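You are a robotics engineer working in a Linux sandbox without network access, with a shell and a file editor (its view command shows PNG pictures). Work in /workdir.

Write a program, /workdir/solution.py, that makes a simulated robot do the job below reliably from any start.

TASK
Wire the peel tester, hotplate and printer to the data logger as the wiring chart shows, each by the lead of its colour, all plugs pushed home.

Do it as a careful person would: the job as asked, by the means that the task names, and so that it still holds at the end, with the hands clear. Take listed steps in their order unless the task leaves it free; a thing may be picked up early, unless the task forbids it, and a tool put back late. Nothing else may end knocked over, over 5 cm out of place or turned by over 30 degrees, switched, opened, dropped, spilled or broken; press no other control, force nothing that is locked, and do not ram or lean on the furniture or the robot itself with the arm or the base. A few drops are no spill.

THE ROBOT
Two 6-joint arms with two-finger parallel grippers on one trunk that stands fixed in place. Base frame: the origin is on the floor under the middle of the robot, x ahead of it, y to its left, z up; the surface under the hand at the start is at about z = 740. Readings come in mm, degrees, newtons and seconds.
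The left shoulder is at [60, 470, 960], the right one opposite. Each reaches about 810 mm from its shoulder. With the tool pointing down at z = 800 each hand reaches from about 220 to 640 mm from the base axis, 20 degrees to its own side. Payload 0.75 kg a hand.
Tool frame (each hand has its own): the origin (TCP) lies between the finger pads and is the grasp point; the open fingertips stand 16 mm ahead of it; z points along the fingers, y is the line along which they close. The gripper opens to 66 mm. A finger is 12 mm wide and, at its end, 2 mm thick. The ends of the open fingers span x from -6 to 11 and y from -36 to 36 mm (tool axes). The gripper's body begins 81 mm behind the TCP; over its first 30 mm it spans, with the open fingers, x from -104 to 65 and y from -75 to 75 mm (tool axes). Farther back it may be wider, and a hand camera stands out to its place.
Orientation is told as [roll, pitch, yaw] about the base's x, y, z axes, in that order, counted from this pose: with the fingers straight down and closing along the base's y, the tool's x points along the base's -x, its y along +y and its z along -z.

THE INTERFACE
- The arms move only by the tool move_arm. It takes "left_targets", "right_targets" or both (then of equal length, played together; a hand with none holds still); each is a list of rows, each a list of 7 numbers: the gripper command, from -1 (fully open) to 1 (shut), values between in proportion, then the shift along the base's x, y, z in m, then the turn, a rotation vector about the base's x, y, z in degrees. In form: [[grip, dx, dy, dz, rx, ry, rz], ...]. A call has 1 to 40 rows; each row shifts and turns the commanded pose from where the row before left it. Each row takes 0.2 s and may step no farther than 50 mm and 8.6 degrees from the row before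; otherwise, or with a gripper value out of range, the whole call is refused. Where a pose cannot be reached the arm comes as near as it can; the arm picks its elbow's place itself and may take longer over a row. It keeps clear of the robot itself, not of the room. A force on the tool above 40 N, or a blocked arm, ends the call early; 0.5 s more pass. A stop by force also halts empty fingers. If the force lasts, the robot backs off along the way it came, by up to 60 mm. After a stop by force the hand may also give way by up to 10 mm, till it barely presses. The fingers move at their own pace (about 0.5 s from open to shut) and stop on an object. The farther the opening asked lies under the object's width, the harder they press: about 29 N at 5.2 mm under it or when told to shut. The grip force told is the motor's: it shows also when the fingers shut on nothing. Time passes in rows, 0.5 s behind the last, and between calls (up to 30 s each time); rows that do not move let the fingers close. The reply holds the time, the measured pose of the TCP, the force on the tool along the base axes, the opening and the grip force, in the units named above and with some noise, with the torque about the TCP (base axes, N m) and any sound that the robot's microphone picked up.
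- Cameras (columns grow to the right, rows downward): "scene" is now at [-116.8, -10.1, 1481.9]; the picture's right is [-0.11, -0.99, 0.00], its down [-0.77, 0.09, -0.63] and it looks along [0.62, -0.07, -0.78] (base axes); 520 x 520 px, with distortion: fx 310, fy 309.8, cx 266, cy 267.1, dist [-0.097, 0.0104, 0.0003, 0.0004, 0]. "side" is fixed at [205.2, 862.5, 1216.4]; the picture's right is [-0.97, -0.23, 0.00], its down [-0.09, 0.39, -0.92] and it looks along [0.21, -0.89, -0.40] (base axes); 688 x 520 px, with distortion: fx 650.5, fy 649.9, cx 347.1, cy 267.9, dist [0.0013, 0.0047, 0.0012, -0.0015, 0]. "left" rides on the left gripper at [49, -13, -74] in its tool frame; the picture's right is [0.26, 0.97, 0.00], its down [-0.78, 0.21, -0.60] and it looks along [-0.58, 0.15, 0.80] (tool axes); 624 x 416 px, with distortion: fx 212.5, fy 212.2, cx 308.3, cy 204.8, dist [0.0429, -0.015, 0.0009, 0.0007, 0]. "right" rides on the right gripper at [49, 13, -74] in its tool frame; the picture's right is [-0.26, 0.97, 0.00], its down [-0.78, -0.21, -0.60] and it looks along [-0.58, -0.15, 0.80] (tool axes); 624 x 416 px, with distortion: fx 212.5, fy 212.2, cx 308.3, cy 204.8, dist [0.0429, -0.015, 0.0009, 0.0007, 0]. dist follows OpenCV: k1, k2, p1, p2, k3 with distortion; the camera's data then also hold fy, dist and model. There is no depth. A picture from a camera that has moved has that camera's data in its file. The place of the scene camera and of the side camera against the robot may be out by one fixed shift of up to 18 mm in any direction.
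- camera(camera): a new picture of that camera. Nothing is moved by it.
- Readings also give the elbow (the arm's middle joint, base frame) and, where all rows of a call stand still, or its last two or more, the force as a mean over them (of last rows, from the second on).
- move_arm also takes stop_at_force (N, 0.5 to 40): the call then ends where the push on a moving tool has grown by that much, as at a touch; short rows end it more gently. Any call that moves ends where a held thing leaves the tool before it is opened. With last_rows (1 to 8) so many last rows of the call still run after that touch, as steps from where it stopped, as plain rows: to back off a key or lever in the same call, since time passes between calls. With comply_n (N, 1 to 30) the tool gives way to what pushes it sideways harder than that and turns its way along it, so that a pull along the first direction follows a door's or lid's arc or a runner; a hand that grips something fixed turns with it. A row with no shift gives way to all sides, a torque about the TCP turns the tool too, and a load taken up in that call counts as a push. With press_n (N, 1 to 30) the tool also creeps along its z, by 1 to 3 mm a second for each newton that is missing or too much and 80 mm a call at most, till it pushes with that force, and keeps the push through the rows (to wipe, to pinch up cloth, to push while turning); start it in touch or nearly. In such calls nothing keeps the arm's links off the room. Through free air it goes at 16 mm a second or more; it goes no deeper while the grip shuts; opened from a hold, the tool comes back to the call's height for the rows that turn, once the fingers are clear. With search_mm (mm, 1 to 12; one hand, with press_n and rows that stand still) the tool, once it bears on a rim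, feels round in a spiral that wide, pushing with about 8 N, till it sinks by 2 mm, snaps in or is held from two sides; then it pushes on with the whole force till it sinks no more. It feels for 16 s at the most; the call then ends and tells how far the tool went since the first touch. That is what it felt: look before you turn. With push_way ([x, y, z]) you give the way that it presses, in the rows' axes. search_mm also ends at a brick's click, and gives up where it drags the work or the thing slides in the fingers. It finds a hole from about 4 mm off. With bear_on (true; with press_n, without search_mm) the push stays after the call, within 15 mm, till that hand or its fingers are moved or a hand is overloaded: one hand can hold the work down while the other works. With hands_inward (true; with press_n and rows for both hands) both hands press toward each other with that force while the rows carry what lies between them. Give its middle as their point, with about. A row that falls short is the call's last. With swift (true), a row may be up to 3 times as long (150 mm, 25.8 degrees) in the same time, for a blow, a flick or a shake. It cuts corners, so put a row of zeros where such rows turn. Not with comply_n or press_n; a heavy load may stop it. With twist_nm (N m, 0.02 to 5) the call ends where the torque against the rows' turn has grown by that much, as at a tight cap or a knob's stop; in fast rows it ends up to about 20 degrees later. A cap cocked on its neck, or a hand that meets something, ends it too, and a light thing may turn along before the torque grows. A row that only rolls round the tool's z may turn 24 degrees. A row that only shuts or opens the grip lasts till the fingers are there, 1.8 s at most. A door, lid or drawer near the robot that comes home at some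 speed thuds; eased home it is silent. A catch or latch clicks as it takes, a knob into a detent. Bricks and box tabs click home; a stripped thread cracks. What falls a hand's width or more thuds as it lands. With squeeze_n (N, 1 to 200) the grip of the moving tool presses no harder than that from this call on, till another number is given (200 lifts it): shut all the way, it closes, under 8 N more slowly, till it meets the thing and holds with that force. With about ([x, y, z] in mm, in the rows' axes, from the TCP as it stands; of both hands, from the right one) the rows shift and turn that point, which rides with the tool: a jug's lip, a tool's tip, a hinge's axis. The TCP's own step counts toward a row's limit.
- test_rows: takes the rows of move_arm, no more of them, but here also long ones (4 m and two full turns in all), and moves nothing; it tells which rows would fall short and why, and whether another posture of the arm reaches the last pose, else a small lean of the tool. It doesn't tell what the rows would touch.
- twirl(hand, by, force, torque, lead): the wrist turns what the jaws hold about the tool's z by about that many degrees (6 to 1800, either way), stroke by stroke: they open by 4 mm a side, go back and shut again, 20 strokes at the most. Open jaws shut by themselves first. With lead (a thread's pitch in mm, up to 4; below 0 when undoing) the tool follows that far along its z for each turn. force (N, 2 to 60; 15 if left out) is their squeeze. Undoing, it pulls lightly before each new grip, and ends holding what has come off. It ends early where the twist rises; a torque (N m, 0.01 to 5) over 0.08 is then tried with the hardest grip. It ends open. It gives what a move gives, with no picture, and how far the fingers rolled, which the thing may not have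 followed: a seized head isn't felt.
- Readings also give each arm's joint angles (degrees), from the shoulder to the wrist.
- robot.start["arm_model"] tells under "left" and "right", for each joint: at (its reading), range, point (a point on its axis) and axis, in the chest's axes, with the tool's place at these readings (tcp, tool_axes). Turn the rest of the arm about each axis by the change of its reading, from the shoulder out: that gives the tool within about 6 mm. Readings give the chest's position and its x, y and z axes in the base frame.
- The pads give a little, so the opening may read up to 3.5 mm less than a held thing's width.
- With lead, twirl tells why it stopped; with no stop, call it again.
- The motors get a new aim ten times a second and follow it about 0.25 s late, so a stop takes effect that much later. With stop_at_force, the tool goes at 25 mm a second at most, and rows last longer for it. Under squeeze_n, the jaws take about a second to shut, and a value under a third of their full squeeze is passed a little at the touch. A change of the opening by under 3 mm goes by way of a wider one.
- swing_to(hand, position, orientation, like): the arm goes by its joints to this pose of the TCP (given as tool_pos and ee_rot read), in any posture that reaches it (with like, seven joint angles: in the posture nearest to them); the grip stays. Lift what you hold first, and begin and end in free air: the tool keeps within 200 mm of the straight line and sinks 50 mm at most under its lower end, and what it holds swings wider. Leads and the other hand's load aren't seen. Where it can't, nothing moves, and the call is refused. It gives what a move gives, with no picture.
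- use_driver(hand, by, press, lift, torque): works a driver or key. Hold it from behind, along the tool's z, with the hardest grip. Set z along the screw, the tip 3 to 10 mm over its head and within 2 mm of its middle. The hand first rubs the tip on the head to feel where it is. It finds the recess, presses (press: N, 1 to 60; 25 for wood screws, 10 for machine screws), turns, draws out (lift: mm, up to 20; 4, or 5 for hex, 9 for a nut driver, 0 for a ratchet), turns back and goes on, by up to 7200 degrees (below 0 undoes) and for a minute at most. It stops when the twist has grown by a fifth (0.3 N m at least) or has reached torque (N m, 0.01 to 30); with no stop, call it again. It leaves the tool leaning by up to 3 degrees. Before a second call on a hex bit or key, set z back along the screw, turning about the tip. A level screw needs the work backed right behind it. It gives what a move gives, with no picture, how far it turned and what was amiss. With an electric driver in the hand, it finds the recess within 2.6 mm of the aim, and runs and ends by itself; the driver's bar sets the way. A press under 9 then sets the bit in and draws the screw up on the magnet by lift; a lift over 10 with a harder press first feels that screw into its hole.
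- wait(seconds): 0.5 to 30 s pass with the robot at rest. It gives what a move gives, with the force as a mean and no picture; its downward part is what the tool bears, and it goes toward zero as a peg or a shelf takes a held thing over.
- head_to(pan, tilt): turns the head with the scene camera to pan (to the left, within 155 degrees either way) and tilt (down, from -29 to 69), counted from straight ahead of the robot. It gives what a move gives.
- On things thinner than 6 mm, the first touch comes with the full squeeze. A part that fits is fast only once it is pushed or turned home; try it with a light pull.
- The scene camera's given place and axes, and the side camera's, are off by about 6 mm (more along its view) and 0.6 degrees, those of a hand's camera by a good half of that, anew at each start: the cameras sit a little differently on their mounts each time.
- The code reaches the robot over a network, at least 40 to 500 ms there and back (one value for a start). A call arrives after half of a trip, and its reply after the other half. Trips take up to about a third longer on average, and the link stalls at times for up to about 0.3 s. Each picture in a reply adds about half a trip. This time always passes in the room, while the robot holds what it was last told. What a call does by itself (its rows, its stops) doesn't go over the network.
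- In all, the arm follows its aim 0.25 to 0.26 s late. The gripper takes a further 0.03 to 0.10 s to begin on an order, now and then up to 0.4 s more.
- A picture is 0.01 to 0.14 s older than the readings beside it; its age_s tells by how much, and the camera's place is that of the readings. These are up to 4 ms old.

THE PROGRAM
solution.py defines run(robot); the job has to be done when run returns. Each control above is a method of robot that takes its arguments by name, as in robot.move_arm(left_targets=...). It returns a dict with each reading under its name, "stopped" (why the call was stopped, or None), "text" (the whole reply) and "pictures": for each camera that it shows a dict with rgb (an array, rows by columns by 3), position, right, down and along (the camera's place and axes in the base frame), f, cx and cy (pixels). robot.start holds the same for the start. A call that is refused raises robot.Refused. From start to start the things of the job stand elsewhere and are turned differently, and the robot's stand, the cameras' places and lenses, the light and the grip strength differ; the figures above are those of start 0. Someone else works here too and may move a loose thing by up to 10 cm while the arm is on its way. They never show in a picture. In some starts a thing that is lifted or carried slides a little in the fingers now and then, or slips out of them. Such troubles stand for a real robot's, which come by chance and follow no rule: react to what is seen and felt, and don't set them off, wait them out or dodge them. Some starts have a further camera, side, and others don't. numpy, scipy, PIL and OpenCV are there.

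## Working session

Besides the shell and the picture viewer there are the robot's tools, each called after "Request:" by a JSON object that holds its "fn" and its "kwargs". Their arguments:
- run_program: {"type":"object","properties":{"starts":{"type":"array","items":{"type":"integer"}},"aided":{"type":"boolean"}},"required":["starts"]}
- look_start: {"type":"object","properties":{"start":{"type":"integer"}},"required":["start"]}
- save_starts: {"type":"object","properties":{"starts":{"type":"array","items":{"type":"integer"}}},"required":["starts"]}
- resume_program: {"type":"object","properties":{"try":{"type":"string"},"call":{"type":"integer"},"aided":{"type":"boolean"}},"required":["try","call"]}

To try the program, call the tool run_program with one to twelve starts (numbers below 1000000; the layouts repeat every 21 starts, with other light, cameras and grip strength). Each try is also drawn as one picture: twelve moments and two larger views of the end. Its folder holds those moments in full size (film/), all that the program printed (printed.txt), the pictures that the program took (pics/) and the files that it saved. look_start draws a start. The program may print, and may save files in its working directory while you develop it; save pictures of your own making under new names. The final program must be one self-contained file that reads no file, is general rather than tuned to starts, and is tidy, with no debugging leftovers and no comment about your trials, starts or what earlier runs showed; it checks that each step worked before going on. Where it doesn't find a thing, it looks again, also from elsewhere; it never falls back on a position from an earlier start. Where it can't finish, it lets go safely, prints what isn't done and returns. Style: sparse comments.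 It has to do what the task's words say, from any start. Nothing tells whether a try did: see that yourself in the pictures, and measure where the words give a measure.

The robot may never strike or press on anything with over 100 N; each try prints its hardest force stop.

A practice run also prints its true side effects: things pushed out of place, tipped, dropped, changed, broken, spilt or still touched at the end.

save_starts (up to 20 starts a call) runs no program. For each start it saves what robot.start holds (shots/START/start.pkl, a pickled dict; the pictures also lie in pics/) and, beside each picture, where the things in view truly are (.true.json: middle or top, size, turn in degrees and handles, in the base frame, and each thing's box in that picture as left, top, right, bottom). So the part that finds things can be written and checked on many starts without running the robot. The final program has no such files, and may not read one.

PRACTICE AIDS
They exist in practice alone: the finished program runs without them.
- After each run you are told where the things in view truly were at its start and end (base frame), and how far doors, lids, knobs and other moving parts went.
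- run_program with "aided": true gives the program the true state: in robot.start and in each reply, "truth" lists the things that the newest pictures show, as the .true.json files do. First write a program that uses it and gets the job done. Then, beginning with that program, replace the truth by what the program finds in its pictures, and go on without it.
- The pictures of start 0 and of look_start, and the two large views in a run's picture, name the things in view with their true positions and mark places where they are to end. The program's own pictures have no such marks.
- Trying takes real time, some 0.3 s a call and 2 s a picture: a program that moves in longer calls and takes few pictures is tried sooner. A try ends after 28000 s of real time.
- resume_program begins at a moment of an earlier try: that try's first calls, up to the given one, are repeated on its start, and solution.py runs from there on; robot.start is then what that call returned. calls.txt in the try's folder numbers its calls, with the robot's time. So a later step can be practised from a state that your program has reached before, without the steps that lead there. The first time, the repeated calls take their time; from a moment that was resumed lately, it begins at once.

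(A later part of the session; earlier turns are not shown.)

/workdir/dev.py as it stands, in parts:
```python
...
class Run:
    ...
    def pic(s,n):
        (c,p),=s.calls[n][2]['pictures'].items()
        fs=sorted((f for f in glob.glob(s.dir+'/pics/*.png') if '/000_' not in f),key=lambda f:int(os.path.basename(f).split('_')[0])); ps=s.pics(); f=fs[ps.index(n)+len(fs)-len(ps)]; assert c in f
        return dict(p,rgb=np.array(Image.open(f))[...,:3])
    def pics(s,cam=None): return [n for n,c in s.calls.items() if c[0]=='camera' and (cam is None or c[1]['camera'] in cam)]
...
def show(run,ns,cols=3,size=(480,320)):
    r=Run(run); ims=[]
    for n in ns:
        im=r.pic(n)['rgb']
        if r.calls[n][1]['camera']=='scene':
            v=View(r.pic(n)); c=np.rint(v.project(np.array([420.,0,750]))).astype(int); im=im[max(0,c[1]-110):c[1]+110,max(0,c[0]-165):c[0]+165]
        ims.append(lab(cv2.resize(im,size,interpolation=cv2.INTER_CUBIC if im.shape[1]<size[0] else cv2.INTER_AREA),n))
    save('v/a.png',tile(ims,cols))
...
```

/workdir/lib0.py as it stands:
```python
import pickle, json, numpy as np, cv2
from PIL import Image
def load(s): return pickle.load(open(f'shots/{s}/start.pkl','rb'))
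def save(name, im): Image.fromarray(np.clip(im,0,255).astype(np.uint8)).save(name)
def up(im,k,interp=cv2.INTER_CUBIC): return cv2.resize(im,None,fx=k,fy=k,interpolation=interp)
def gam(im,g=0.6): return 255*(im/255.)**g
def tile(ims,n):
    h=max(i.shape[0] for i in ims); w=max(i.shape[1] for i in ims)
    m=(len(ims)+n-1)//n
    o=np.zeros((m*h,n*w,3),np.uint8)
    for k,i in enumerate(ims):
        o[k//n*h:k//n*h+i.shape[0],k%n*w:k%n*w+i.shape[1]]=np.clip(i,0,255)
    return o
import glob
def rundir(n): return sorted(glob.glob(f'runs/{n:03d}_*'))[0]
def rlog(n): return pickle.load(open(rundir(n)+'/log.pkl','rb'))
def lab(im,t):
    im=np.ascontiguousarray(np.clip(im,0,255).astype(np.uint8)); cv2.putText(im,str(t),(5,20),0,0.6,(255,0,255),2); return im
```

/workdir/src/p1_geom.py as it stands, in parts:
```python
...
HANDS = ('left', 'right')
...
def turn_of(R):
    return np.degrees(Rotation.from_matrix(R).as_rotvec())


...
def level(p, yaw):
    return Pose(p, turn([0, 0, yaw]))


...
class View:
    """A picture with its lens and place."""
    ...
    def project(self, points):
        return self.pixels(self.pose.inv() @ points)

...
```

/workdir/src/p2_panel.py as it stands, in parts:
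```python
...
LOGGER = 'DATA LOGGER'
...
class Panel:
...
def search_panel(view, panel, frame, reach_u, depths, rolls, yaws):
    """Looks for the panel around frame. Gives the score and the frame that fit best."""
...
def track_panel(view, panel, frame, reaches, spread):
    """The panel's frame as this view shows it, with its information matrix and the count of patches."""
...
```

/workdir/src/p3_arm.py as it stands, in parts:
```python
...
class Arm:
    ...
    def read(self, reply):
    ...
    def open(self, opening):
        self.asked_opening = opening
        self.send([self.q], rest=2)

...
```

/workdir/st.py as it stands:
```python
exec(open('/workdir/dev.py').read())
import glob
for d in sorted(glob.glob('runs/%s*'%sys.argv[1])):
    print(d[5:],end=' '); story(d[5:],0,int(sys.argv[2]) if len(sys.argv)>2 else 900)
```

Request:
{"fn": "run_program", "kwargs": {"starts": [210,212,213,215,216,221,229,230]}}

```text
start 210: the program ran to its end; ended at 1648 s after 815 calls; force stops 1, the hardest at 46 N; side effects: none; picture: runs/031_start210/film.png
truly, at the start (base frame, mm): red lead middle [424.0, 189.0, 743.0]; red plug middle [358.0, 323.0, 746.0], turned 11.0 degrees; red plug middle [391.0, 336.0, 746.0], turned 24.0 degrees; blue lead middle [258.0, -213.0, 742.0]; blue plug middle [267.0, -365.0, 746.0], turned -169.0 degrees; blue plug middle [307.0, -357.0, 746.0], turned -169.0 degrees; black lead middle [431.0, 202.0, 745.0]; black plug middle [435.0, 355.0, 746.0], turned -6.0 degrees; black plug middle [476.0, 341.0, 746.0], turned -4.0 degrees; yellow lead middle [316.0, 112.0, 742.0]; yellow plug middle [265.0, 255.0, 746.0], turned 12.0 degrees; yellow plug middle [304.0, 263.0, 746.0], turned 12.0 degrees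; orange lead middle [486.0, -189.0, 742.0]; orange plug middle [457.0, -335.0, 746.0], turned 176.0 degrees; orange plug middle [497.0, -338.0, 746.0], turned 176.0 degrees; green lead middle [418.0, -77.0, 742.0]
truly, at the end (base frame, mm): red lead middle [394.0, 193.0, 761.0]; red plug middle [523.0, 330.0, 776.0], turned -90.0 degrees; red plug middle [523.0, 63.0, 776.0], turned -90.0 degrees; blue lead middle [427.0, 128.0, 763.0]; blue plug middle [523.0, 105.0, 776.0], turned 117.0 degrees; blue plug middle [523.0, 270.0, 776.0], turned 91.0 degrees; black lead middle [432.0, 108.0, 768.0]; black plug middle [521.0, 209.0, 776.0], turned -88.0 degrees; black plug middle [521.0, -20.0, 776.0], turned -92.0 degrees; yellow lead middle [459.0, -123.0, 757.0]; yellow plug middle [523.0, 21.0, 776.0], turned -90.0 degrees; yellow plug middle [523.0, -198.0, 776.0], turned -91.0 degrees; orange lead middle [433.0, -235.0, 758.0]; orange plug middle [517.0, -262.0, 776.0], turned -89.0 degrees; orange plug middle [521.0, -64.0, 776.0], turned -88.0 degrees; green lead middle [413.0, -241.0, 753.0]
missing []

start 212: the program ran to its end; ended at 67 s after 30 calls; force stops 0; side effects: none; picture: runs/031_start212/film.png
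truly, at the start (base frame, mm): red lead middle [411.0, 200.0, 744.0]; red plug middle [446.0, 347.0, 746.0], turned -14.0 degrees; red plug middle [483.0, 333.0, 746.0], turned -24.0 degrees; blue lead middle [370.0, -330.0, 742.0]; blue plug middle [357.0, -463.0, 746.0], turned 154.0 degrees; blue plug middle [393.0, -481.0, 746.0], turned 154.0 degrees; black lead middle [497.0, 70.0, 742.0]; black plug middle [452.0, 206.0, 746.0], turned 24.0 degrees; black plug middle [488.0, 222.0, 746.0], turned 24.0 degrees; yellow lead middle [340.0, 137.0, 744.0]; yellow plug middle [316.0, 286.0, 746.0], turned 3.0 degrees; yellow plug middle [353.0, 287.0, 746.0], turned -5.0 degrees; orange lead middle [459.0, -136.0, 742.0]; orange plug middle [423.0, -273.0, 747.0], turned 157.0 degrees; orange plug middle [460.0, -288.0, 746.0], turned 157.0 degrees; green lead middle [392.0, -247.0, 742.0]
truly, at the end (base frame, mm): red lead middle [411.0, 200.0, 744.0]; red plug middle [446.0, 347.0, 746.0], turned -14.0 degrees; red plug middle [483.0, 333.0, 746.0], turned -24.0 degrees; blue lead middle [370.0, -330.0, 742.0]; blue plug middle [357.0, -463.0, 746.0], turned 154.0 degrees; blue plug middle [393.0, -481.0, 746.0], turned 154.0 degrees; black lead middle [497.0, 70.0, 742.0]; black plug middle [452.0, 206.0, 746.0], turned 24.0 degrees; black plug middle [488.0, 222.0, 746.0], turned 24.0 degrees; yellow lead middle [340.0, 137.0, 744.0]; yellow plug middle [316.0, 286.0, 746.0], turned 3.0 degrees; yellow plug middle [353.0, 287.0, 746.0], turned -5.0 degrees; orange lead middle [459.0, -136.0, 742.0]; orange plug middle [423.0, -273.0, 747.0], turned 157.0 degrees; orange plug middle [460.0, -288.0, 746.0], turned 157.0 degrees; green lead middle [392.0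, -247.0, 742.0]
Traceback (most recent call last):
  File "solution.py", line 1898, in harness
    else: main(r)
          ~~~~^^^
  File "solution.py", line 1907, in main
    job.find_instruments()
    ~~~~~~~~~~~~~~~~~~~~^^
  File "solution.py", line 1100, in find_instruments
    self.survey(arm, shift)
    ~~~~~~~~~~~^^^^^^^^^^^^
  File "solution.py", line 1081, in survey
    self.find_logger(arm)
    ~~~~~~~~~~~~~~~~^^^^^
  File "solution.py", line 1077, in find_logger
    raise Trouble('the data logger was not found')
<run_path>.Trouble: the data logger was not found

start 213: the program ran to its end; ended at 1090 s after 599 calls; force stops 0; side effects: none; picture: runs/031_start213/film.png
truly, at the start (base frame, mm): red lead middle [458.0, 63.0, 742.0]; red plug middle [416.0, 209.0, 746.0], turned 9.0 degrees; red plug middle [455.0, 215.0, 746.0], turned 9.0 degrees; blue lead middle [315.0, -63.0, 743.0]; blue plug middle [286.0, -212.0, 746.0], turned 170.0 degrees; blue plug middle [326.0, -214.0, 746.0], turned -180.0 degrees; black lead middle [470.0, 176.0, 743.0]; black plug middle [434.0, 324.0, 746.0], turned -6.0 degrees; black plug middle [474.0, 319.0, 746.0], turned -6.0 degrees; yellow lead middle [294.0, 168.0, 744.0]; yellow plug middle [258.0, 315.0, 746.0], turned 6.0 degrees; yellow plug middle [297.0, 319.0, 746.0], turned 3.0 degrees; orange lead middle [399.0, -67.0, 742.0]; orange plug middle [422.0, -214.0, 746.0], turned -169.0 degrees; orange plug middle [460.0, -205.0, 746.0], turned -159.0 degrees; green lead middle [278.0, -221.0, 743.0]
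truly, at the end (base frame, mm): red lead middle [391.0, 191.0, 753.0]; red plug middle [523.0, 330.0, 776.0], turned -89.0 degrees; red plug middle [523.0, 63.0, 776.0], turned -90.0 degrees; blue lead middle [446.0, 107.0, 766.0]; blue plug middle [523.0, 105.0, 776.0], turned -90.0 degrees; blue plug middle [521.0, 269.0, 776.0], turned -53.0 degrees; black lead middle [413.0, 89.0, 759.0]; black plug middle [521.0, 210.0, 776.0], turned -89.0 degrees; black plug middle [521.0, -21.0, 776.0], turned -91.0 degrees; yellow lead middle [445.0, -61.0, 763.0]; yellow plug middle [523.0, 21.0, 776.0], turned -90.0 degrees; yellow plug middle [523.0, -198.0, 776.0], turned 90.0 degrees; orange lead middle [383.0, -154.0, 753.0]; orange plug middle [521.0, -262.0, 776.0], turned -91.0 degrees; orange plug middle [521.0, -63.0, 776.0], turned -90.0 degrees; green lead middle [443.0, -178.0, 768.0]
missing []

start 215: the program ran to its end; ended at 1160 s after 660 calls; force stops 0; side effects: none; picture: runs/031_start215/film.png
truly, at the start (base frame, mm): red lead middle [332.0, 238.0, 742.0]; red plug middle [325.0, 390.0, 746.0], turned -5.0 degrees; red plug middle [365.0, 386.0, 746.0], turned -5.0 degrees; blue lead middle [297.0, -247.0, 742.0]; blue plug middle [363.0, -384.0, 746.0], turned -147.0 degrees; blue plug middle [396.0, -362.0, 746.0], turned -147.0 degrees; black lead middle [410.0, 172.0, 743.0]; black plug middle [408.0, 336.0, 746.0], turned -11.0 degrees; black plug middle [446.0, 297.0, 746.0], turned 12.0 degrees; yellow lead middle [244.0, 279.0, 742.0]; yellow plug middle [235.0, 431.0, 746.0], turned -4.0 degrees; yellow plug middle [275.0, 428.0, 746.0], turned -4.0 degrees; orange lead middle [401.0, -8.0, 743.0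]; orange plug middle [376.0, -155.0, 746.0], turned 179.0 degrees; orange plug middle [416.0, -156.0, 746.0], turned 179.0 degrees; green lead middle [352.0, -138.0, 742.0]
truly, at the end (base frame, mm): red lead middle [345.0, 250.0, 754.0]; red plug middle [473.0, 380.0, 776.0], turned -90.0 degrees; red plug middle [473.0, 113.0, 776.0], turned -90.0 degrees; blue lead middle [336.0, 236.0, 754.0]; blue plug middle [473.0, 155.0, 776.0], turned -90.0 degrees; blue plug middle [473.0, 320.0, 776.0], turned -90.0 degrees; black lead middle [409.0, 111.0, 756.0]; black plug middle [470.0, 259.0, 776.0], turned -88.0 degrees; black plug middle [471.0, 29.0, 776.0], turned -89.0 degrees; yellow lead middle [414.0, -58.0, 754.0]; yellow plug middle [473.0, 71.0, 776.0], turned -90.0 degrees; yellow plug middle [473.0, -148.0, 776.0], turned -90.0 degrees; orange lead middle [411.0, -45.0, 756.0]; orange plug middle [471.0, -212.0, 776.0], turned -91.0 degrees; orange plug middle [471.0, -13.0, 776.0], turned -89.0 degrees; green lead middle [352.0, -207.0, 751.0]
missing []

start 216: the program ran to its end; ended at 910 s after 516 calls; force stops 0; side effects: none; picture: runs/031_start216/film.png
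truly, at the start (base frame, mm): red lead middle [253.0, 80.0, 743.0]; red plug middle [258.0, 232.0, 746.0], turned -10.0 degrees; red plug middle [298.0, 225.0, 746.0], turned -10.0 degrees; blue lead middle [270.0, -115.0, 742.0]; blue plug middle [258.0, -267.0, 746.0], turned -177.0 degrees; blue plug middle [298.0, -265.0, 746.0], turned -177.0 degrees; black lead middle [417.0, 72.0, 745.0]; black plug middle [426.0, 219.0, 747.0], turned -14.0 degrees; black plug middle [469.0, 213.0, 746.0], turned -12.0 degrees; yellow lead middle [379.0, 180.0, 743.0]; yellow plug middle [312.0, 306.0, 746.0], turned 7.0 degrees; yellow plug middle [345.0, 335.0, 746.0], turned 23.0 degrees; orange lead middle [466.0, -77.0, 742.0]; orange plug middle [430.0, -219.0, 746.0], turned 166.0 degrees; orange plug middle [469.0, -228.0, 746.0], turned 166.0 degrees; green lead middle [380.0, -139.0, 743.0]
truly, at the end (base frame, mm): red lead middle [401.0, 215.0, 761.0]; red plug middle [523.0, 330.0, 776.0], turned -90.0 degrees; red plug middle [523.0, 63.0, 776.0], turned -90.0 degrees; blue lead middle [402.0, 201.0, 761.0]; blue plug middle [523.0, 105.0, 776.0], turned -90.0 degrees; blue plug middle [523.0, 270.0, 776.0], turned 71.0 degrees; black lead middle [440.0, 64.0, 758.0]; black plug middle [520.0, 209.0, 775.0], turned -88.0 degrees; black plug middle [521.0, -21.0, 776.0], turned -89.0 degrees; yellow lead middle [432.0, -60.0, 756.0]; yellow plug middle [523.0, 21.0, 776.0], turned -90.0 degrees; yellow plug middle [523.0, -198.0, 776.0], turned 74.0 degrees; orange lead middle [451.0, -99.0, 768.0]; orange plug middle [520.0, -261.0, 776.0], turned -92.0 degrees; orange plug middle [521.0, -63.0, 776.0], turned -90.0 degrees; green lead middle [398.0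, -240.0, 757.0]
missing []

start 221: the program ran to its end; ended at 959 s after 547 calls; force stops 1, the hardest at 40 N; side effects: none; picture: runs/031_start221/film.png
truly, at the start (base frame, mm): red lead middle [355.0, 191.0, 742.0]; red plug middle [353.0, 342.0, 746.0], turned -7.0 degrees; red plug middle [393.0, 338.0, 746.0], turned -7.0 degrees; blue lead middle [275.0, -31.0, 743.0]; blue plug middle [259.0, -181.0, 746.0], turned 176.0 degrees; blue plug middle [273.0, -182.0, 746.0], turned 180.0 degrees; black lead middle [394.0, 69.0, 742.0]; black plug middle [438.0, 212.0, 746.0], turned -25.0 degrees; black plug middle [474.0, 195.0, 746.0], turned -25.0 degrees; yellow lead middle [272.0, 126.0, 743.0]; yellow plug middle [254.0, 276.0, 746.0], turned -1.0 degrees; yellow plug middle [294.0, 276.0, 746.0], turned -1.0 degrees; orange lead middle [377.0, -185.0, 743.0]; orange plug middle [438.0, -321.0, 747.0], turned -154.0 degrees; orange plug middle [490.0, -286.0, 747.0], turned -136.0 degrees; green lead middle [449.0, -238.0, 742.0]
truly, at the end (base frame, mm): red lead middle [392.0, 198.0, 756.0]; red plug middle [523.0, 330.0, 776.0], turned -90.0 degrees; red plug middle [523.0, 63.0, 776.0], turned -90.0 degrees; blue lead middle [460.0, 138.0, 767.0]; blue plug middle [523.0, 269.0, 776.0], turned -88.0 degrees; blue plug middle [523.0, 105.0, 776.0], turned -91.0 degrees; black lead middle [386.0, 94.0, 751.0]; black plug middle [521.0, 210.0, 775.0], turned -90.0 degrees; black plug middle [521.0, -21.0, 776.0], turned -91.0 degrees; yellow lead middle [442.0, -30.0, 772.0]; yellow plug middle [523.0, 21.0, 776.0], turned -90.0 degrees; yellow plug middle [523.0, -197.0, 776.0], turned 13.0 degrees; orange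 lead middle [408.0, -151.0, 757.0]; orange plug middle [521.0, -63.0, 776.0], turned -90.0 degrees; orange plug middle [521.0, -262.0, 776.0], turned -90.0 degrees; green lead middle [447.0, -211.0, 756.0]
missing []

start 229: the program ran to its end; ended at 1011 s after 589 calls; force stops 0; side effects: none; picture: runs/031_start229/film.png
truly, at the start (base frame, mm): red lead middle [424.0, 200.0, 742.0]; red plug middle [372.0, 330.0, 746.0], turned 33.0 degrees; red plug middle [406.0, 352.0, 746.0], turned 33.0 degrees; blue lead middle [271.0, -193.0, 742.0]; blue plug middle [277.0, -345.0, 746.0], turned -170.0 degrees; blue plug middle [316.0, -338.0, 746.0], turned -170.0 degrees; black lead middle [487.0, 230.0, 742.0]; black plug middle [468.0, 375.0, 746.0], turned 7.0 degrees; black plug middle [508.0, 380.0, 746.0], turned 7.0 degrees; yellow lead middle [316.0, 106.0, 742.0]; yellow plug middle [285.0, 254.0, 746.0], turned 4.0 degrees; yellow plug middle [325.0, 257.0, 746.0], turned 4.0 degrees; orange lead middle [494.0, -179.0, 742.0]; orange plug middle [459.0, -319.0, 746.0], turned 163.0 degrees; orange plug middle [497.0, -331.0, 746.0], turned 163.0 degrees; green lead middle [407.0, -88.0, 742.0]
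truly, at the end (base frame, mm): red lead middle [424.0, 175.0, 760.0]; red plug middle [523.0, 63.0, 776.0], turned -90.0 degrees; red plug middle [523.0, 330.0, 776.0], turned -90.0 degrees; blue lead middle [440.0, 143.0, 758.0]; blue plug middle [523.0, 105.0, 776.0], turned -90.0 degrees; blue plug middle [523.0, 270.0, 776.0], turned -89.0 degrees; black lead middle [437.0, 96.0, 758.0]; black plug middle [521.0, 210.0, 776.0], turned -90.0 degrees; black plug middle [520.0, -20.0, 776.0], turned 88.0 degrees; yellow lead middle [405.0, -92.0, 756.0]; yellow plug middle [523.0, -198.0, 776.0], turned -90.0 degrees; yellow plug middle [523.0, 21.0, 776.0], turned -90.0 degrees; orange lead middle [461.0, -130.0, 758.0]; orange plug middle [521.0, -262.0, 776.0], turned -90.0 degrees; orange plug middle [521.0, -63.0, 776.0], turned -89.0 degrees; green lead middle [420.0, -233.0, 758.0]
missing []

start 230: the program ran to its end; ended at 1153 s after 586 calls; force stops 0; side effects: none; picture: runs/031_start230/film.png
truly, at the start (base frame, mm): red lead middle [491.0, 319.0, 743.0]; red plug middle [455.0, 461.0, 746.0], turned 14.0 degrees; red plug middle [494.0, 471.0, 746.0], turned 14.0 degrees; blue lead middle [354.0, -17.0, 742.0]; blue plug middle [274.0, -146.0, 746.0], turned 156.0 degrees; blue plug middle [311.0, -163.0, 746.0], turned 156.0 degrees; black lead middle [393.0, 218.0, 742.0]; black plug middle [439.0, 360.0, 746.0], turned -26.0 degrees; black plug middle [475.0, 343.0, 746.0], turned -26.0 degrees; yellow lead middle [267.0, 248.0, 742.0]; yellow plug middle [255.0, 399.0, 746.0], turned -3.0 degrees; yellow plug middle [295.0, 397.0, 746.0], turned -3.0 degrees; orange lead middle [476.0, -40.0, 742.0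]; orange plug middle [457.0, -183.0, 746.0], turned 169.0 degrees; orange plug middle [496.0, -190.0, 746.0], turned 169.0 degrees; green lead middle [341.0, -141.0, 746.0]
truly, at the end (base frame, mm): red lead middle [405.0, 290.0, 767.0]; red plug middle [523.0, 163.0, 776.0], turned -90.0 degrees; red plug middle [523.0, 430.0, 776.0], turned -90.0 degrees; blue lead middle [457.0, 235.0, 768.0]; blue plug middle [523.0, 205.0, 776.0], turned -90.0 degrees; blue plug middle [523.0, 370.0, 776.0], turned 91.0 degrees; black lead middle [424.0, 188.0, 762.0]; black plug middle [521.0, 310.0, 776.0], turned -89.0 degrees; black plug middle [521.0, 79.0, 776.0], turned -90.0 degrees; yellow lead middle [441.0, -17.0, 761.0]; yellow plug middle [523.0, 121.0, 776.0], turned -90.0 degrees; yellow plug middle [523.0, -98.0, 776.0], turned -91.0 degrees; orange lead middle [476.0, -11.0, 756.0]; orange plug middle [518.0, -161.0, 777.0], turned -93.0 degrees; orange plug middle [520.0, 37.0, 775.0], turned -87.0 degrees; green lead middle [389.0, -146.0, 754.0]
missing []
```

```bash
cd /workdir; python3 st.py 031 1600
```

```text
031_start210 | 47 blu r> put | 63 blu l IN:CH1 | 97 blu r> put | 114 blu l pinch2/1.5 put | 133 blu l T:blue_plug_did_not_go_into_ put | 197 blu l IN:TRAVEL | 228 ora r IN:OUT2 | 263 ora r IN:HEATER | 293 gre r IN:NET | 326 gre r T:green_plug_did_not_go_into put | 445 gre r IN:DATA(1) | 486 yel l IN:CH3(6) | 588 yel l> put | 603 yel r IN:PROBE | 635 bla l IN:MOTOR | 665 bla l IN:OUT1 | 697 red l T:something_way_fingers | 709 red l IN:CH2(1) | 752 red l IN:LOAD | 783 che missing []
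031_start212 
031_start213 | 47 red l IN:CH2 | 79 red l pinch3/3.1 put | 97 red l IN:LOAD | 130 blu l IN:CH1(3) | 198 blu l pinch2/2.2 put | 220 blu l IN:TRAVEL | 254 ora r IN:OUT2 | 287 ora r IN:HEATER | 318 yel l IN:CH3 | 351 yel l> put | 367 yel r IN:PROBE | 403 bla l pinch1/4.0 put T:left_arm_was_stopped:_stop | 423 bla l IN:MOTOR | 457 bla l IN:OUT1 | 488 gre r r T:something_way_fingers | 502 gre r r IN:NET | 540 gre r IN:DATA | 572 che missing []
031_start215 | 54 bla l IN:MOTOR | 87 bla l> put | 106 bla l IN:OUT1 | 139 blu r> put | 156 blu l IN:TRAVEL | 187 blu l pinch2/3.0 put | 207 blu l pinch7/1.7 put | 225 blu l IN:CH1 | 259 ora r IN:OUT2 | 290 ora r IN:HEATER | 321 gre r r T:something_way_fingers | 335 gre r r T:something_way_fingers | 348 gre r r pinch4/2.5 put | 367 gre r IN:DATA | 397 gre r pinch1/2.5 put | 415 gre r IN:NET | 448 yel l IN:CH3(1) | 492 yel l> put | 508 yel r pinch1/4.2 put | 529 yel r IN:PROBE | 564 red l IN:CH2 | 598 red l IN:LOAD | 632 che missing []
031_start216 | 47 ora r IN:HEATER | 80 ora r IN:OUT2 | 111 yel l IN:CH3 | 146 yel l> put | 163 yel r IN:PROBE(1) | 203 bla l IN:MOTOR | 235 bla l IN:OUT1 | 267 red l IN:CH2 | 302 red l IN:LOAD | 336 blu r> put | 354 blu l IN:CH1 | 389 blu l IN:TRAVEL | 423 gre r IN:NET | 456 gre r IN:DATA | 489 che missing []
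031_start221 | 50 bla l IN:OUT1 | 81 bla l IN:MOTOR | 114 blu l l pinch10/3.3 put | 136 blu l IN:CH1 | 171 blu l IN:TRAVEL | 206 ora r T:fingers_are_25.3_mm_apart, | 219 ora r pinch0/5.6 put | 239 ora r IN:OUT2 | 272 ora r IN:HEATER | 305 gre r IN:NET | 339 gre r IN:DATA | 370 yel l IN:CH3 | 404 yel l> put | 421 yel r IN:PROBE | 454 red l IN:CH2 | 487 red l IN:LOAD | 519 che missing []
031_start229 | 51 yel l IN:CH3 | 85 yel l> put | 101 yel r IN:PROBE | 133 blu r> put | 148 blu l IN:CH1 | 181 blu l IN:TRAVEL | 217 bla l IN:MOTOR | 251 bla l> put | 269 bla l T:left_arm_cannot_go_there put | 290 bla l IN:OUT1 | 327 ora r IN:HEATER | 358 ora r> pinch2/2.6 put | 378 ora r IN:OUT2 | 409 gre r IN:NET | 440 gre r IN:DATA | 472 red l IN:CH2(2) | 530 red l IN:LOAD | 561 che missing []
031_start230 | 45 bla l IN:OUT1 | 77 bla l pinch1/1.9 put | 96 bla l IN:MOTOR | 128 blu l IN:CH1 | 165 blu l pinch4/2.5 put | 185 blu l T:something_way_fingers | 197 blu l pinch11/2.8 put | 217 blu l IN:TRAVEL | 249 ora r IN:HEATER | 280 ora r> put | 295 ora r IN:OUT2 | 326 gre r IN:DATA | 355 gre r IN:NET | 388 yel l IN:CH3 | 423 yel l> put | 439 yel r IN:PROBE | 473 red l pinch9/2.8 put | 493 red l IN:CH2 | 525 red l IN:LOAD | 558 che missing []
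```

```bash
cd /workdir && for s in 210 230 213; do echo == $s; ./lg 031_start$s | grep -B1 "push.*\(HEATER\|TRAVEL\)" | cut -c1-150; ./lg 031_start$s | grep "gap \(HEATER\|TRAVEL\)\|reseat\|TROUBLE.*stop" | cut -c1-150; python3 -c "
import pickle
c=pickle.load(open('runs/031_start$s/calls.pkl','rb'))
print([(k,str(v[2].get('heard'))[:40]) for k,v in c.items() if v[2].get('heard')])
print([(k,str(v[2].get('stopped'))[:60]) for k,v in c.items() if v[2].get('stopped')])"; done; cat runs/031_start212/log.txt | head -12 | cut -c1-200
```

```text
== 210
[159] shove 5 False 4.81 8.00 [-10.6 4.2 -1.2]
[160] push left TRAVEL 0 False [-2.99 0.6 -0.24] [ 1.67 0.15 -3.2 ] 0 98.48 10.80
[170] shove 5 False 4.56 8.00 [-14.4 6.2 2.6]
[171] push left TRAVEL 1 False [-3.51 1.49 1.74] [ 0.42 -0.2 -1.05] 0 98.46 10.80
[188] shove 12 False 13.88 28.00 [-29.6 8.6 0.5]
[189] push left TRAVEL 2 False [-3.28 1.36 -0.73] [10.44 0.34 -3.7 ] 0 96.49 10.90
--
[225] shove 9 True 13.60 12.00 [-18.2 6.4 2.7]
[226] push left TRAVEL 0 True [-1.8 0.92 0.67] [12.77 0.4 0.59] 0 96.36 10.70
--
[290] shove 9 True 11.48 16.00 [-19.2 -7.1 1.3]
[291] push right HEATER 0 True [-2.78 -0.65 0.57] [9.74 0.12 0.24] 0 94.41 12.10
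[788] gap HEATER 1 1.00 0.99 [-3.73 -0.1 -0.06 -4.77 -0.18 1.03]
[790] gap HEATER 1 1.00 1 [-3.48 -0.38 0.14 -7.07 0.35 0.65]
[792] gap HEATER 1 1.00 1 [-3.83 -0.18 -0.1 -5.07 -0.23 0.87]
[811] gap TRAVEL 0 1.00 1 [-0.24 -0.22 0.1 -1.54 -0.04 0.61]
[(93, 'snap'), (224, 'snap'), (259, 'snap'), (289, 'snap'), (322, 'snap'), (482, 'snap'), (584, 'snap'), (631, 'snap'), (661, 'snap'), (693, 'snap'), (748, 'snap'), (779, 'snap')]
[(57, 'stopped in row 1 (right hand): the force on the tool passed ')]
== 230
[246] shove 11 True 15.91 16.00 [-22.6 3.6 2.4]
[247] push left TRAVEL 0 True [-2.95 1.07 1.1 ] [13.24 -0.02 -0.53] 0 104.06 10.60
--
[277] shove 9 True 11.98 12.00 [-19.4 -10.5 4.7]
[278] push right HEATER 0 True [-3.24 -0.67 0.25] [8.57 0.27 0.61] 0 77.10 11.70
[563] gap HEATER 0 1.00 1 [-1.94 1.02 0.05 1.94 0.21 -2.35]
[582] gap TRAVEL 0 1.00 1 [-0.17 -0.37 0.14 -3.42 -0.39 0.82]
[(73, 'snap'), (124, 'snap'), (161, 'snap'), (245, 'snap'), (276, 'snap'), (322, 'snap'), (351, 'snap'), (384, 'snap'), (419, 'snap'), (469, 'snap'), (521, 'snap'), (554, 'snap')]
[]
== 213
[251] shove 10 True 15.80 12.00 [-19.5 5.5 3.7]
[252] push left TRAVEL 0 True [-3.54 1.39 -0.28] [13.26 0.49 -0.26] 0 93.21 11.10
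--
[315] shove 9 True 12.25 12.00 [-14.6 -4.3 1.3]
[316] push right HEATER 0 True [-3.34 -0.42 0.41] [10.4 0.34 -0.7 ] 0 91.02 12.00
[419] TROUBLE the left arm was stopped: stopped in row 5 (left hand): the arm was blocked; the commanded pose is now the mea
[576] gap HEATER 0 1.00 1 [ 0. 0.45 0.04 0.64 0.07 -0.69]
[595] gap TRAVEL 0 1.00 1 [-2.33 -0.82 0.07 -2.35 0.04 1.51]
[(75, 'snap'), (126, 'snap'), (194, 'snap'), (250, 'snap'), (283, 'snap'), (314, 'snap'), (347, 'snap'), (399, 'snap'), (453, 'snap'), (484, 'snap'), (536, 'snap'), (568, 'snap')]
[(419, 'stopped in row 5 (left hand): the arm was blocked; the comma')]
[5]  discover DATA LOGGER 0.78 23 24 [522.44 -97.59 800.05] [ 0.44 -4.2 -7.09]
[7] survey left 20 True
[7]  sight DATA LOGGER 24 [ 0.58 5.65 -1.53 0.85 -0.13 -0.15]
[9] survey left 60 True
[9]  sight DATA LOGGER 16 [ 0.16 4.36 -1.77 0.05 -0.16 0.15]
[11] survey left 60 True
[11]  sight DATA LOGGER 24 [ 1.15 0.95 0.26 0.11 -0.47 0.18]
[13] survey left 190 True
[13]  sight DATA LOGGER 6 [ 0.14 0.45 0.29 0.04 0.26 -0.03]
[13]  discover PEEL TESTER 0.85 15 15 [522.09 216.06 775.41] [-0.04 -0.05 -2.53]
[13]  discover HOTPLATE 0.77 4 11 [525.66 228.52 773.81] [-1.16 2.93 -5.6 ]
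[13]  discover PRINTER 0.72 1 7 [553.29 213.75 760.04] [8.86 8.97 1.71]
```

```bash
cd /workdir && python3 -c "
exec(open('dev.py').read())
r=Run('031_start212'); print([(n,r.calls[n][1]['camera']) for n in r.pics()])
P=r.pics(HANDS)
show('031_start212',P[:1]+P[-8:],cols=3,size=(520,347))"
```

```text
[(3, 'scene'), (5, 'left'), (7, 'left'), (9, 'left'), (11, 'left'), (13, 'left'), (15, 'left'), (17, 'left'), (19, 'left'), (22, 'right'), (24, 'right'), (26, 'right'), (28, 'right'), (30, 'right')]
```

View /workdir/v/a.png

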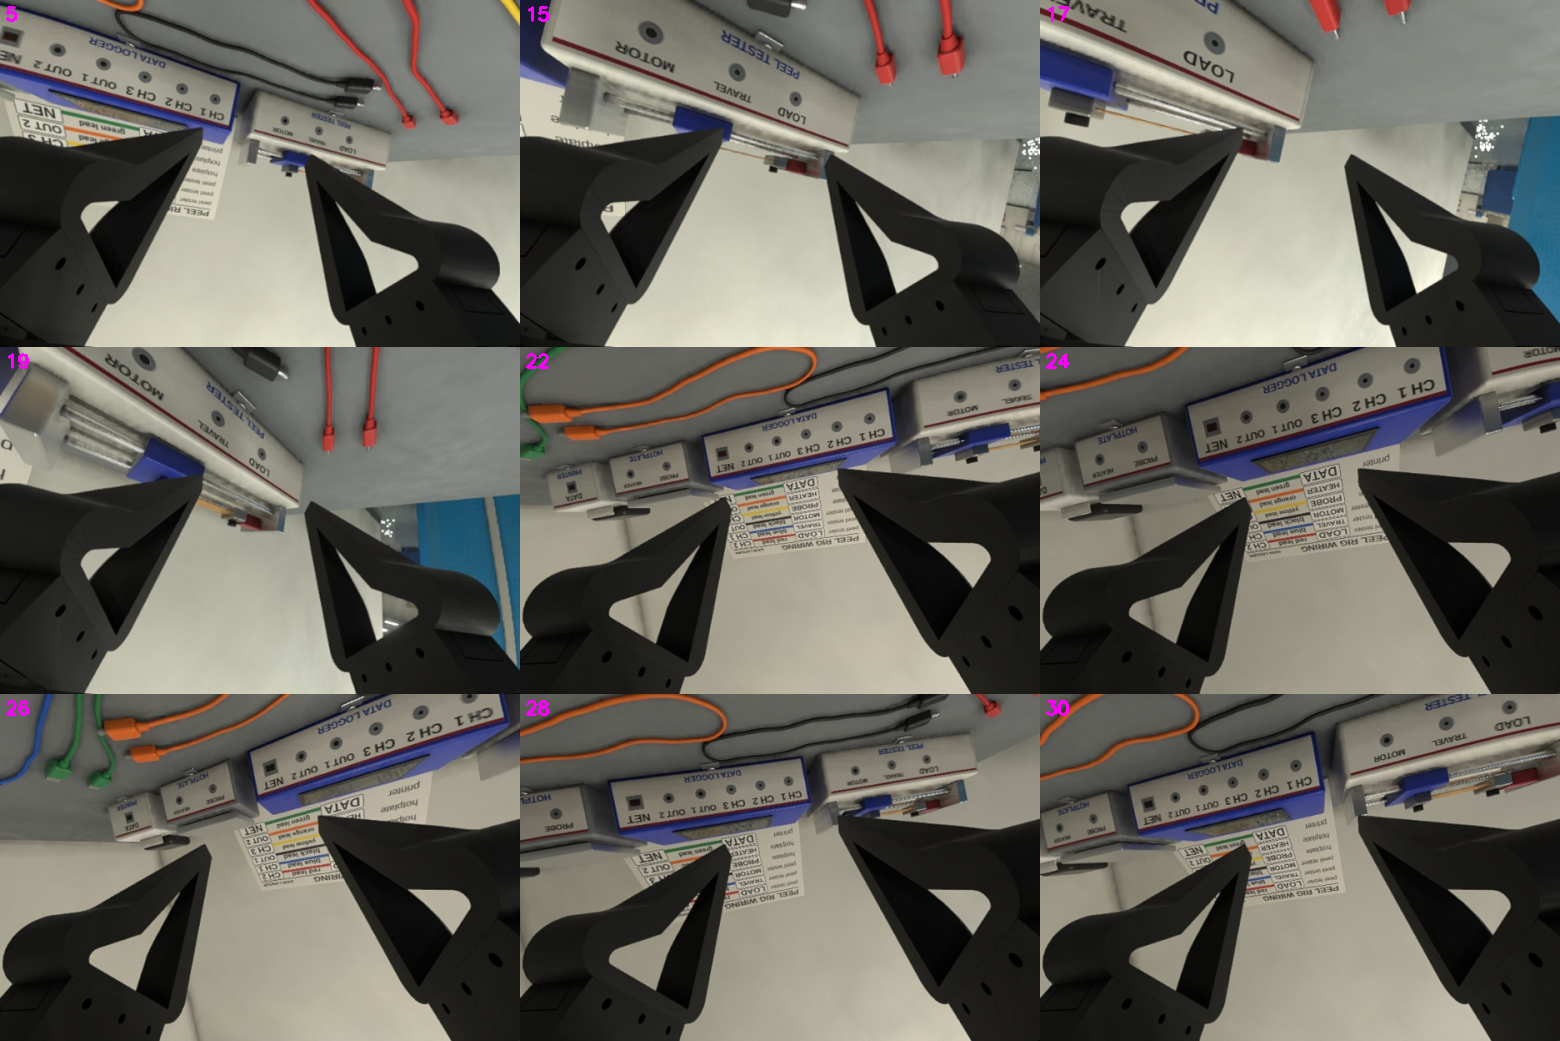

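```bash
cd /workdir && cat > fl1.py <<'EOF'
exec(open('dev.py').read())
r=Run('031_start212')
P=Panel(LOGGER)
row=level([537.5,-50,775],0)
print(open(r.dir+'/log.txt').read().count('discover'), [l[:100] for l in open(r.dir+'/log.txt') if 'LOGGER' in l][-3:])
for n in (22,24,28):
    v=View(r.pic(n))
    for deps,rolls,yaws in (((-15,0,15),(-5,0,5),(-5,0,5)),(range(-45,46,15),(-10,-5,0,5,10),(-10,-5,0,5,10))):
        t=time.time(); s,f=search_panel(v,P,row,160,deps,rolls,yaws); f2,_,c=track_panel(v,P,f,(8,4,2),[20,20,20,6,6,6]); print(n,round(s,2),f.p,turn_of(f.R),c,f2.p,turn_of(f2.R),round(time.time()-t,1))
EOF
python3 fl1.py; grep -h "discover DATA" runs/02[4-6]*/log.txt runs/031*/log.txt | awk '{$2="";$3="";$4="";print}' | cut -c1-90 | awk 'NR%3==0' | head -30; python3 -c "
exec(open('dev.py').read())
ims=[]
for run,ns in (('031_start210',(788,790)),('031_start230',(563,)),('031_start213',(595,))):
    r=Run(run)
    for n in ns: ims.append(lab(cv2.resize(r.pic(n)['rgb'][0:260,150:500],(392,291),interpolation=cv2.INTER_CUBIC),'%s %d'%(run[-3:],n)))
for run in ('031_start210','031_start230','031_start213'):
    r=Run(run); n=r.pics(('scene',))[-1]; p=r.pic(n); c=View(p).project(np.array([430.,0,750])); ims.append(cv2.resize(cv2.getRectSubPix(p['rgb'],(250,186),(float(c[0]),float(c[1]))),(392,291),interpolation=cv2.INTER_CUBIC))
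save('v/a.png',tile(ims,4))"
```

```text
11 ['[11]  sight DATA LOGGER 24 [ 1.15 0.95 0.26 0.11 -0.47 0.18]\n', '[13]  sight DATA LOGGER 6 [ 0.14 0.45 0.29 0.04 0.26 -0.03]\n', '[26]  discover DATA LOGGER 0.58 11 24 [536.88 -6.42 776.03] [ 1.06 -0.28 -0.54]\n']
22 0.77 [537.5 -47.  773.5] [0. 0. 0.] 24 [536.44 -47.3  773.34] [ 1.07  0.91 -0.25] 1.1
22 0.77 [537.5 -47.  773.5] [0. 0. 0.] 24 [536.44 -47.3  773.34] [ 1.07  0.91 -0.25] 3.4
24 0.79 [537.5 -47.  773.5] [0. 0. 0.] 24 [536.92 -46.52 774.59] [ 1.15  0.54 -0.18] 1.0
24 0.79 [537.5 -47.  773.5] [0. 0. 0.] 24 [536.92 -46.52 774.59] [ 1.15  0.54 -0.18] 3.5
28 0.77 [537.5 -45.5 772. ] [0. 0. 0.] 24 [535.69 -45.52 772.17] [ 1.06  1.18 -0.2 ] 1.0
28 0.77 [537.5 -45.5 772. ] [0. 0. 0.] 24 [535.69 -45.52 772.17] [ 1.06  1.18 -0.2 ] 3.5
[5]    0.70 24 24 [544.87 41.95 766.89] [2.27 2.04 4.52]
[24]    0.77 24 24 [529.94 23.97 794.6 ] [-1.39 -3.17 3.22]
[5]    0.71 22 24 [531.42 10.14 768.61] [0.84 2.13 0.9 ]
[24]    0.78 24 24 [539.21 -1.9 783.33] [-0.67 -1.52 0.14]
[5]    0.73 24 24 [528.44 101.16 770.61] [-3.76 0.2 2.51]
[24]    0.77 24 24 [540.24 97.16 773.07] [ 0.73 -0.28 -0.92]
[5]    0.72 24 24 [537.6 -0.31 774.76] [ 0.13 -0.04 -0.02]
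[24]    0.78 24 24 [544.11 -79.82 781.33] [0.79 0.05 2.38]
[5]    0.78 24 24 [546.78 60.22 788.51] [ 4.09 -1.06 -0.63]
[24]    0.82 24 24 [470.88 0.91 769.62] [ 1.02 2.26 -0.12]
[5]    0.68 23 24 [554.71 13.66 783.64] [-2.66 -0.28 4.2 ]
[22]    0.72 24 24 [530.48 -50.4 771.05] [ 1.05 1.71 -1.09]
[5]    0.80 24 24 [491.82 89.23 757.84] [-2.02 4.17 6.93]
[5]    0.75 24 24 [537.29 74.4 767.85] [-0.61 1.94 4.16]
[24]    0.77 24 24 [555.89 25.53 764.57] [-0.31 1.5 -3.24]
[5]    0.68 24 24 [518.59 -16.58 774.9 ] [-2.63 1.2 -1.75]
[24]    0.65 24 24 [534.6 -38.66 755.15] [ 2.46 3.82 -6.71]
[5]    0.79 24 24 [550.21 36.17 771.26] [1.59 2.26 4.25]
[24]    0.60 8 24 [471.74 103.94 771.05] [-2.37 -0.4 3.93]
[24]    0.64 24 24 [537.37 19.8 789.09] [-1.76 -2.65 3.33]
[5]    0.74 24 24 [511.96 -22.91 775.18] [-2.19 1.15 -1.71]
[24]    0.84 24 24 [532.56 109.49 776.68] [0.73 0.22 0.98]
```

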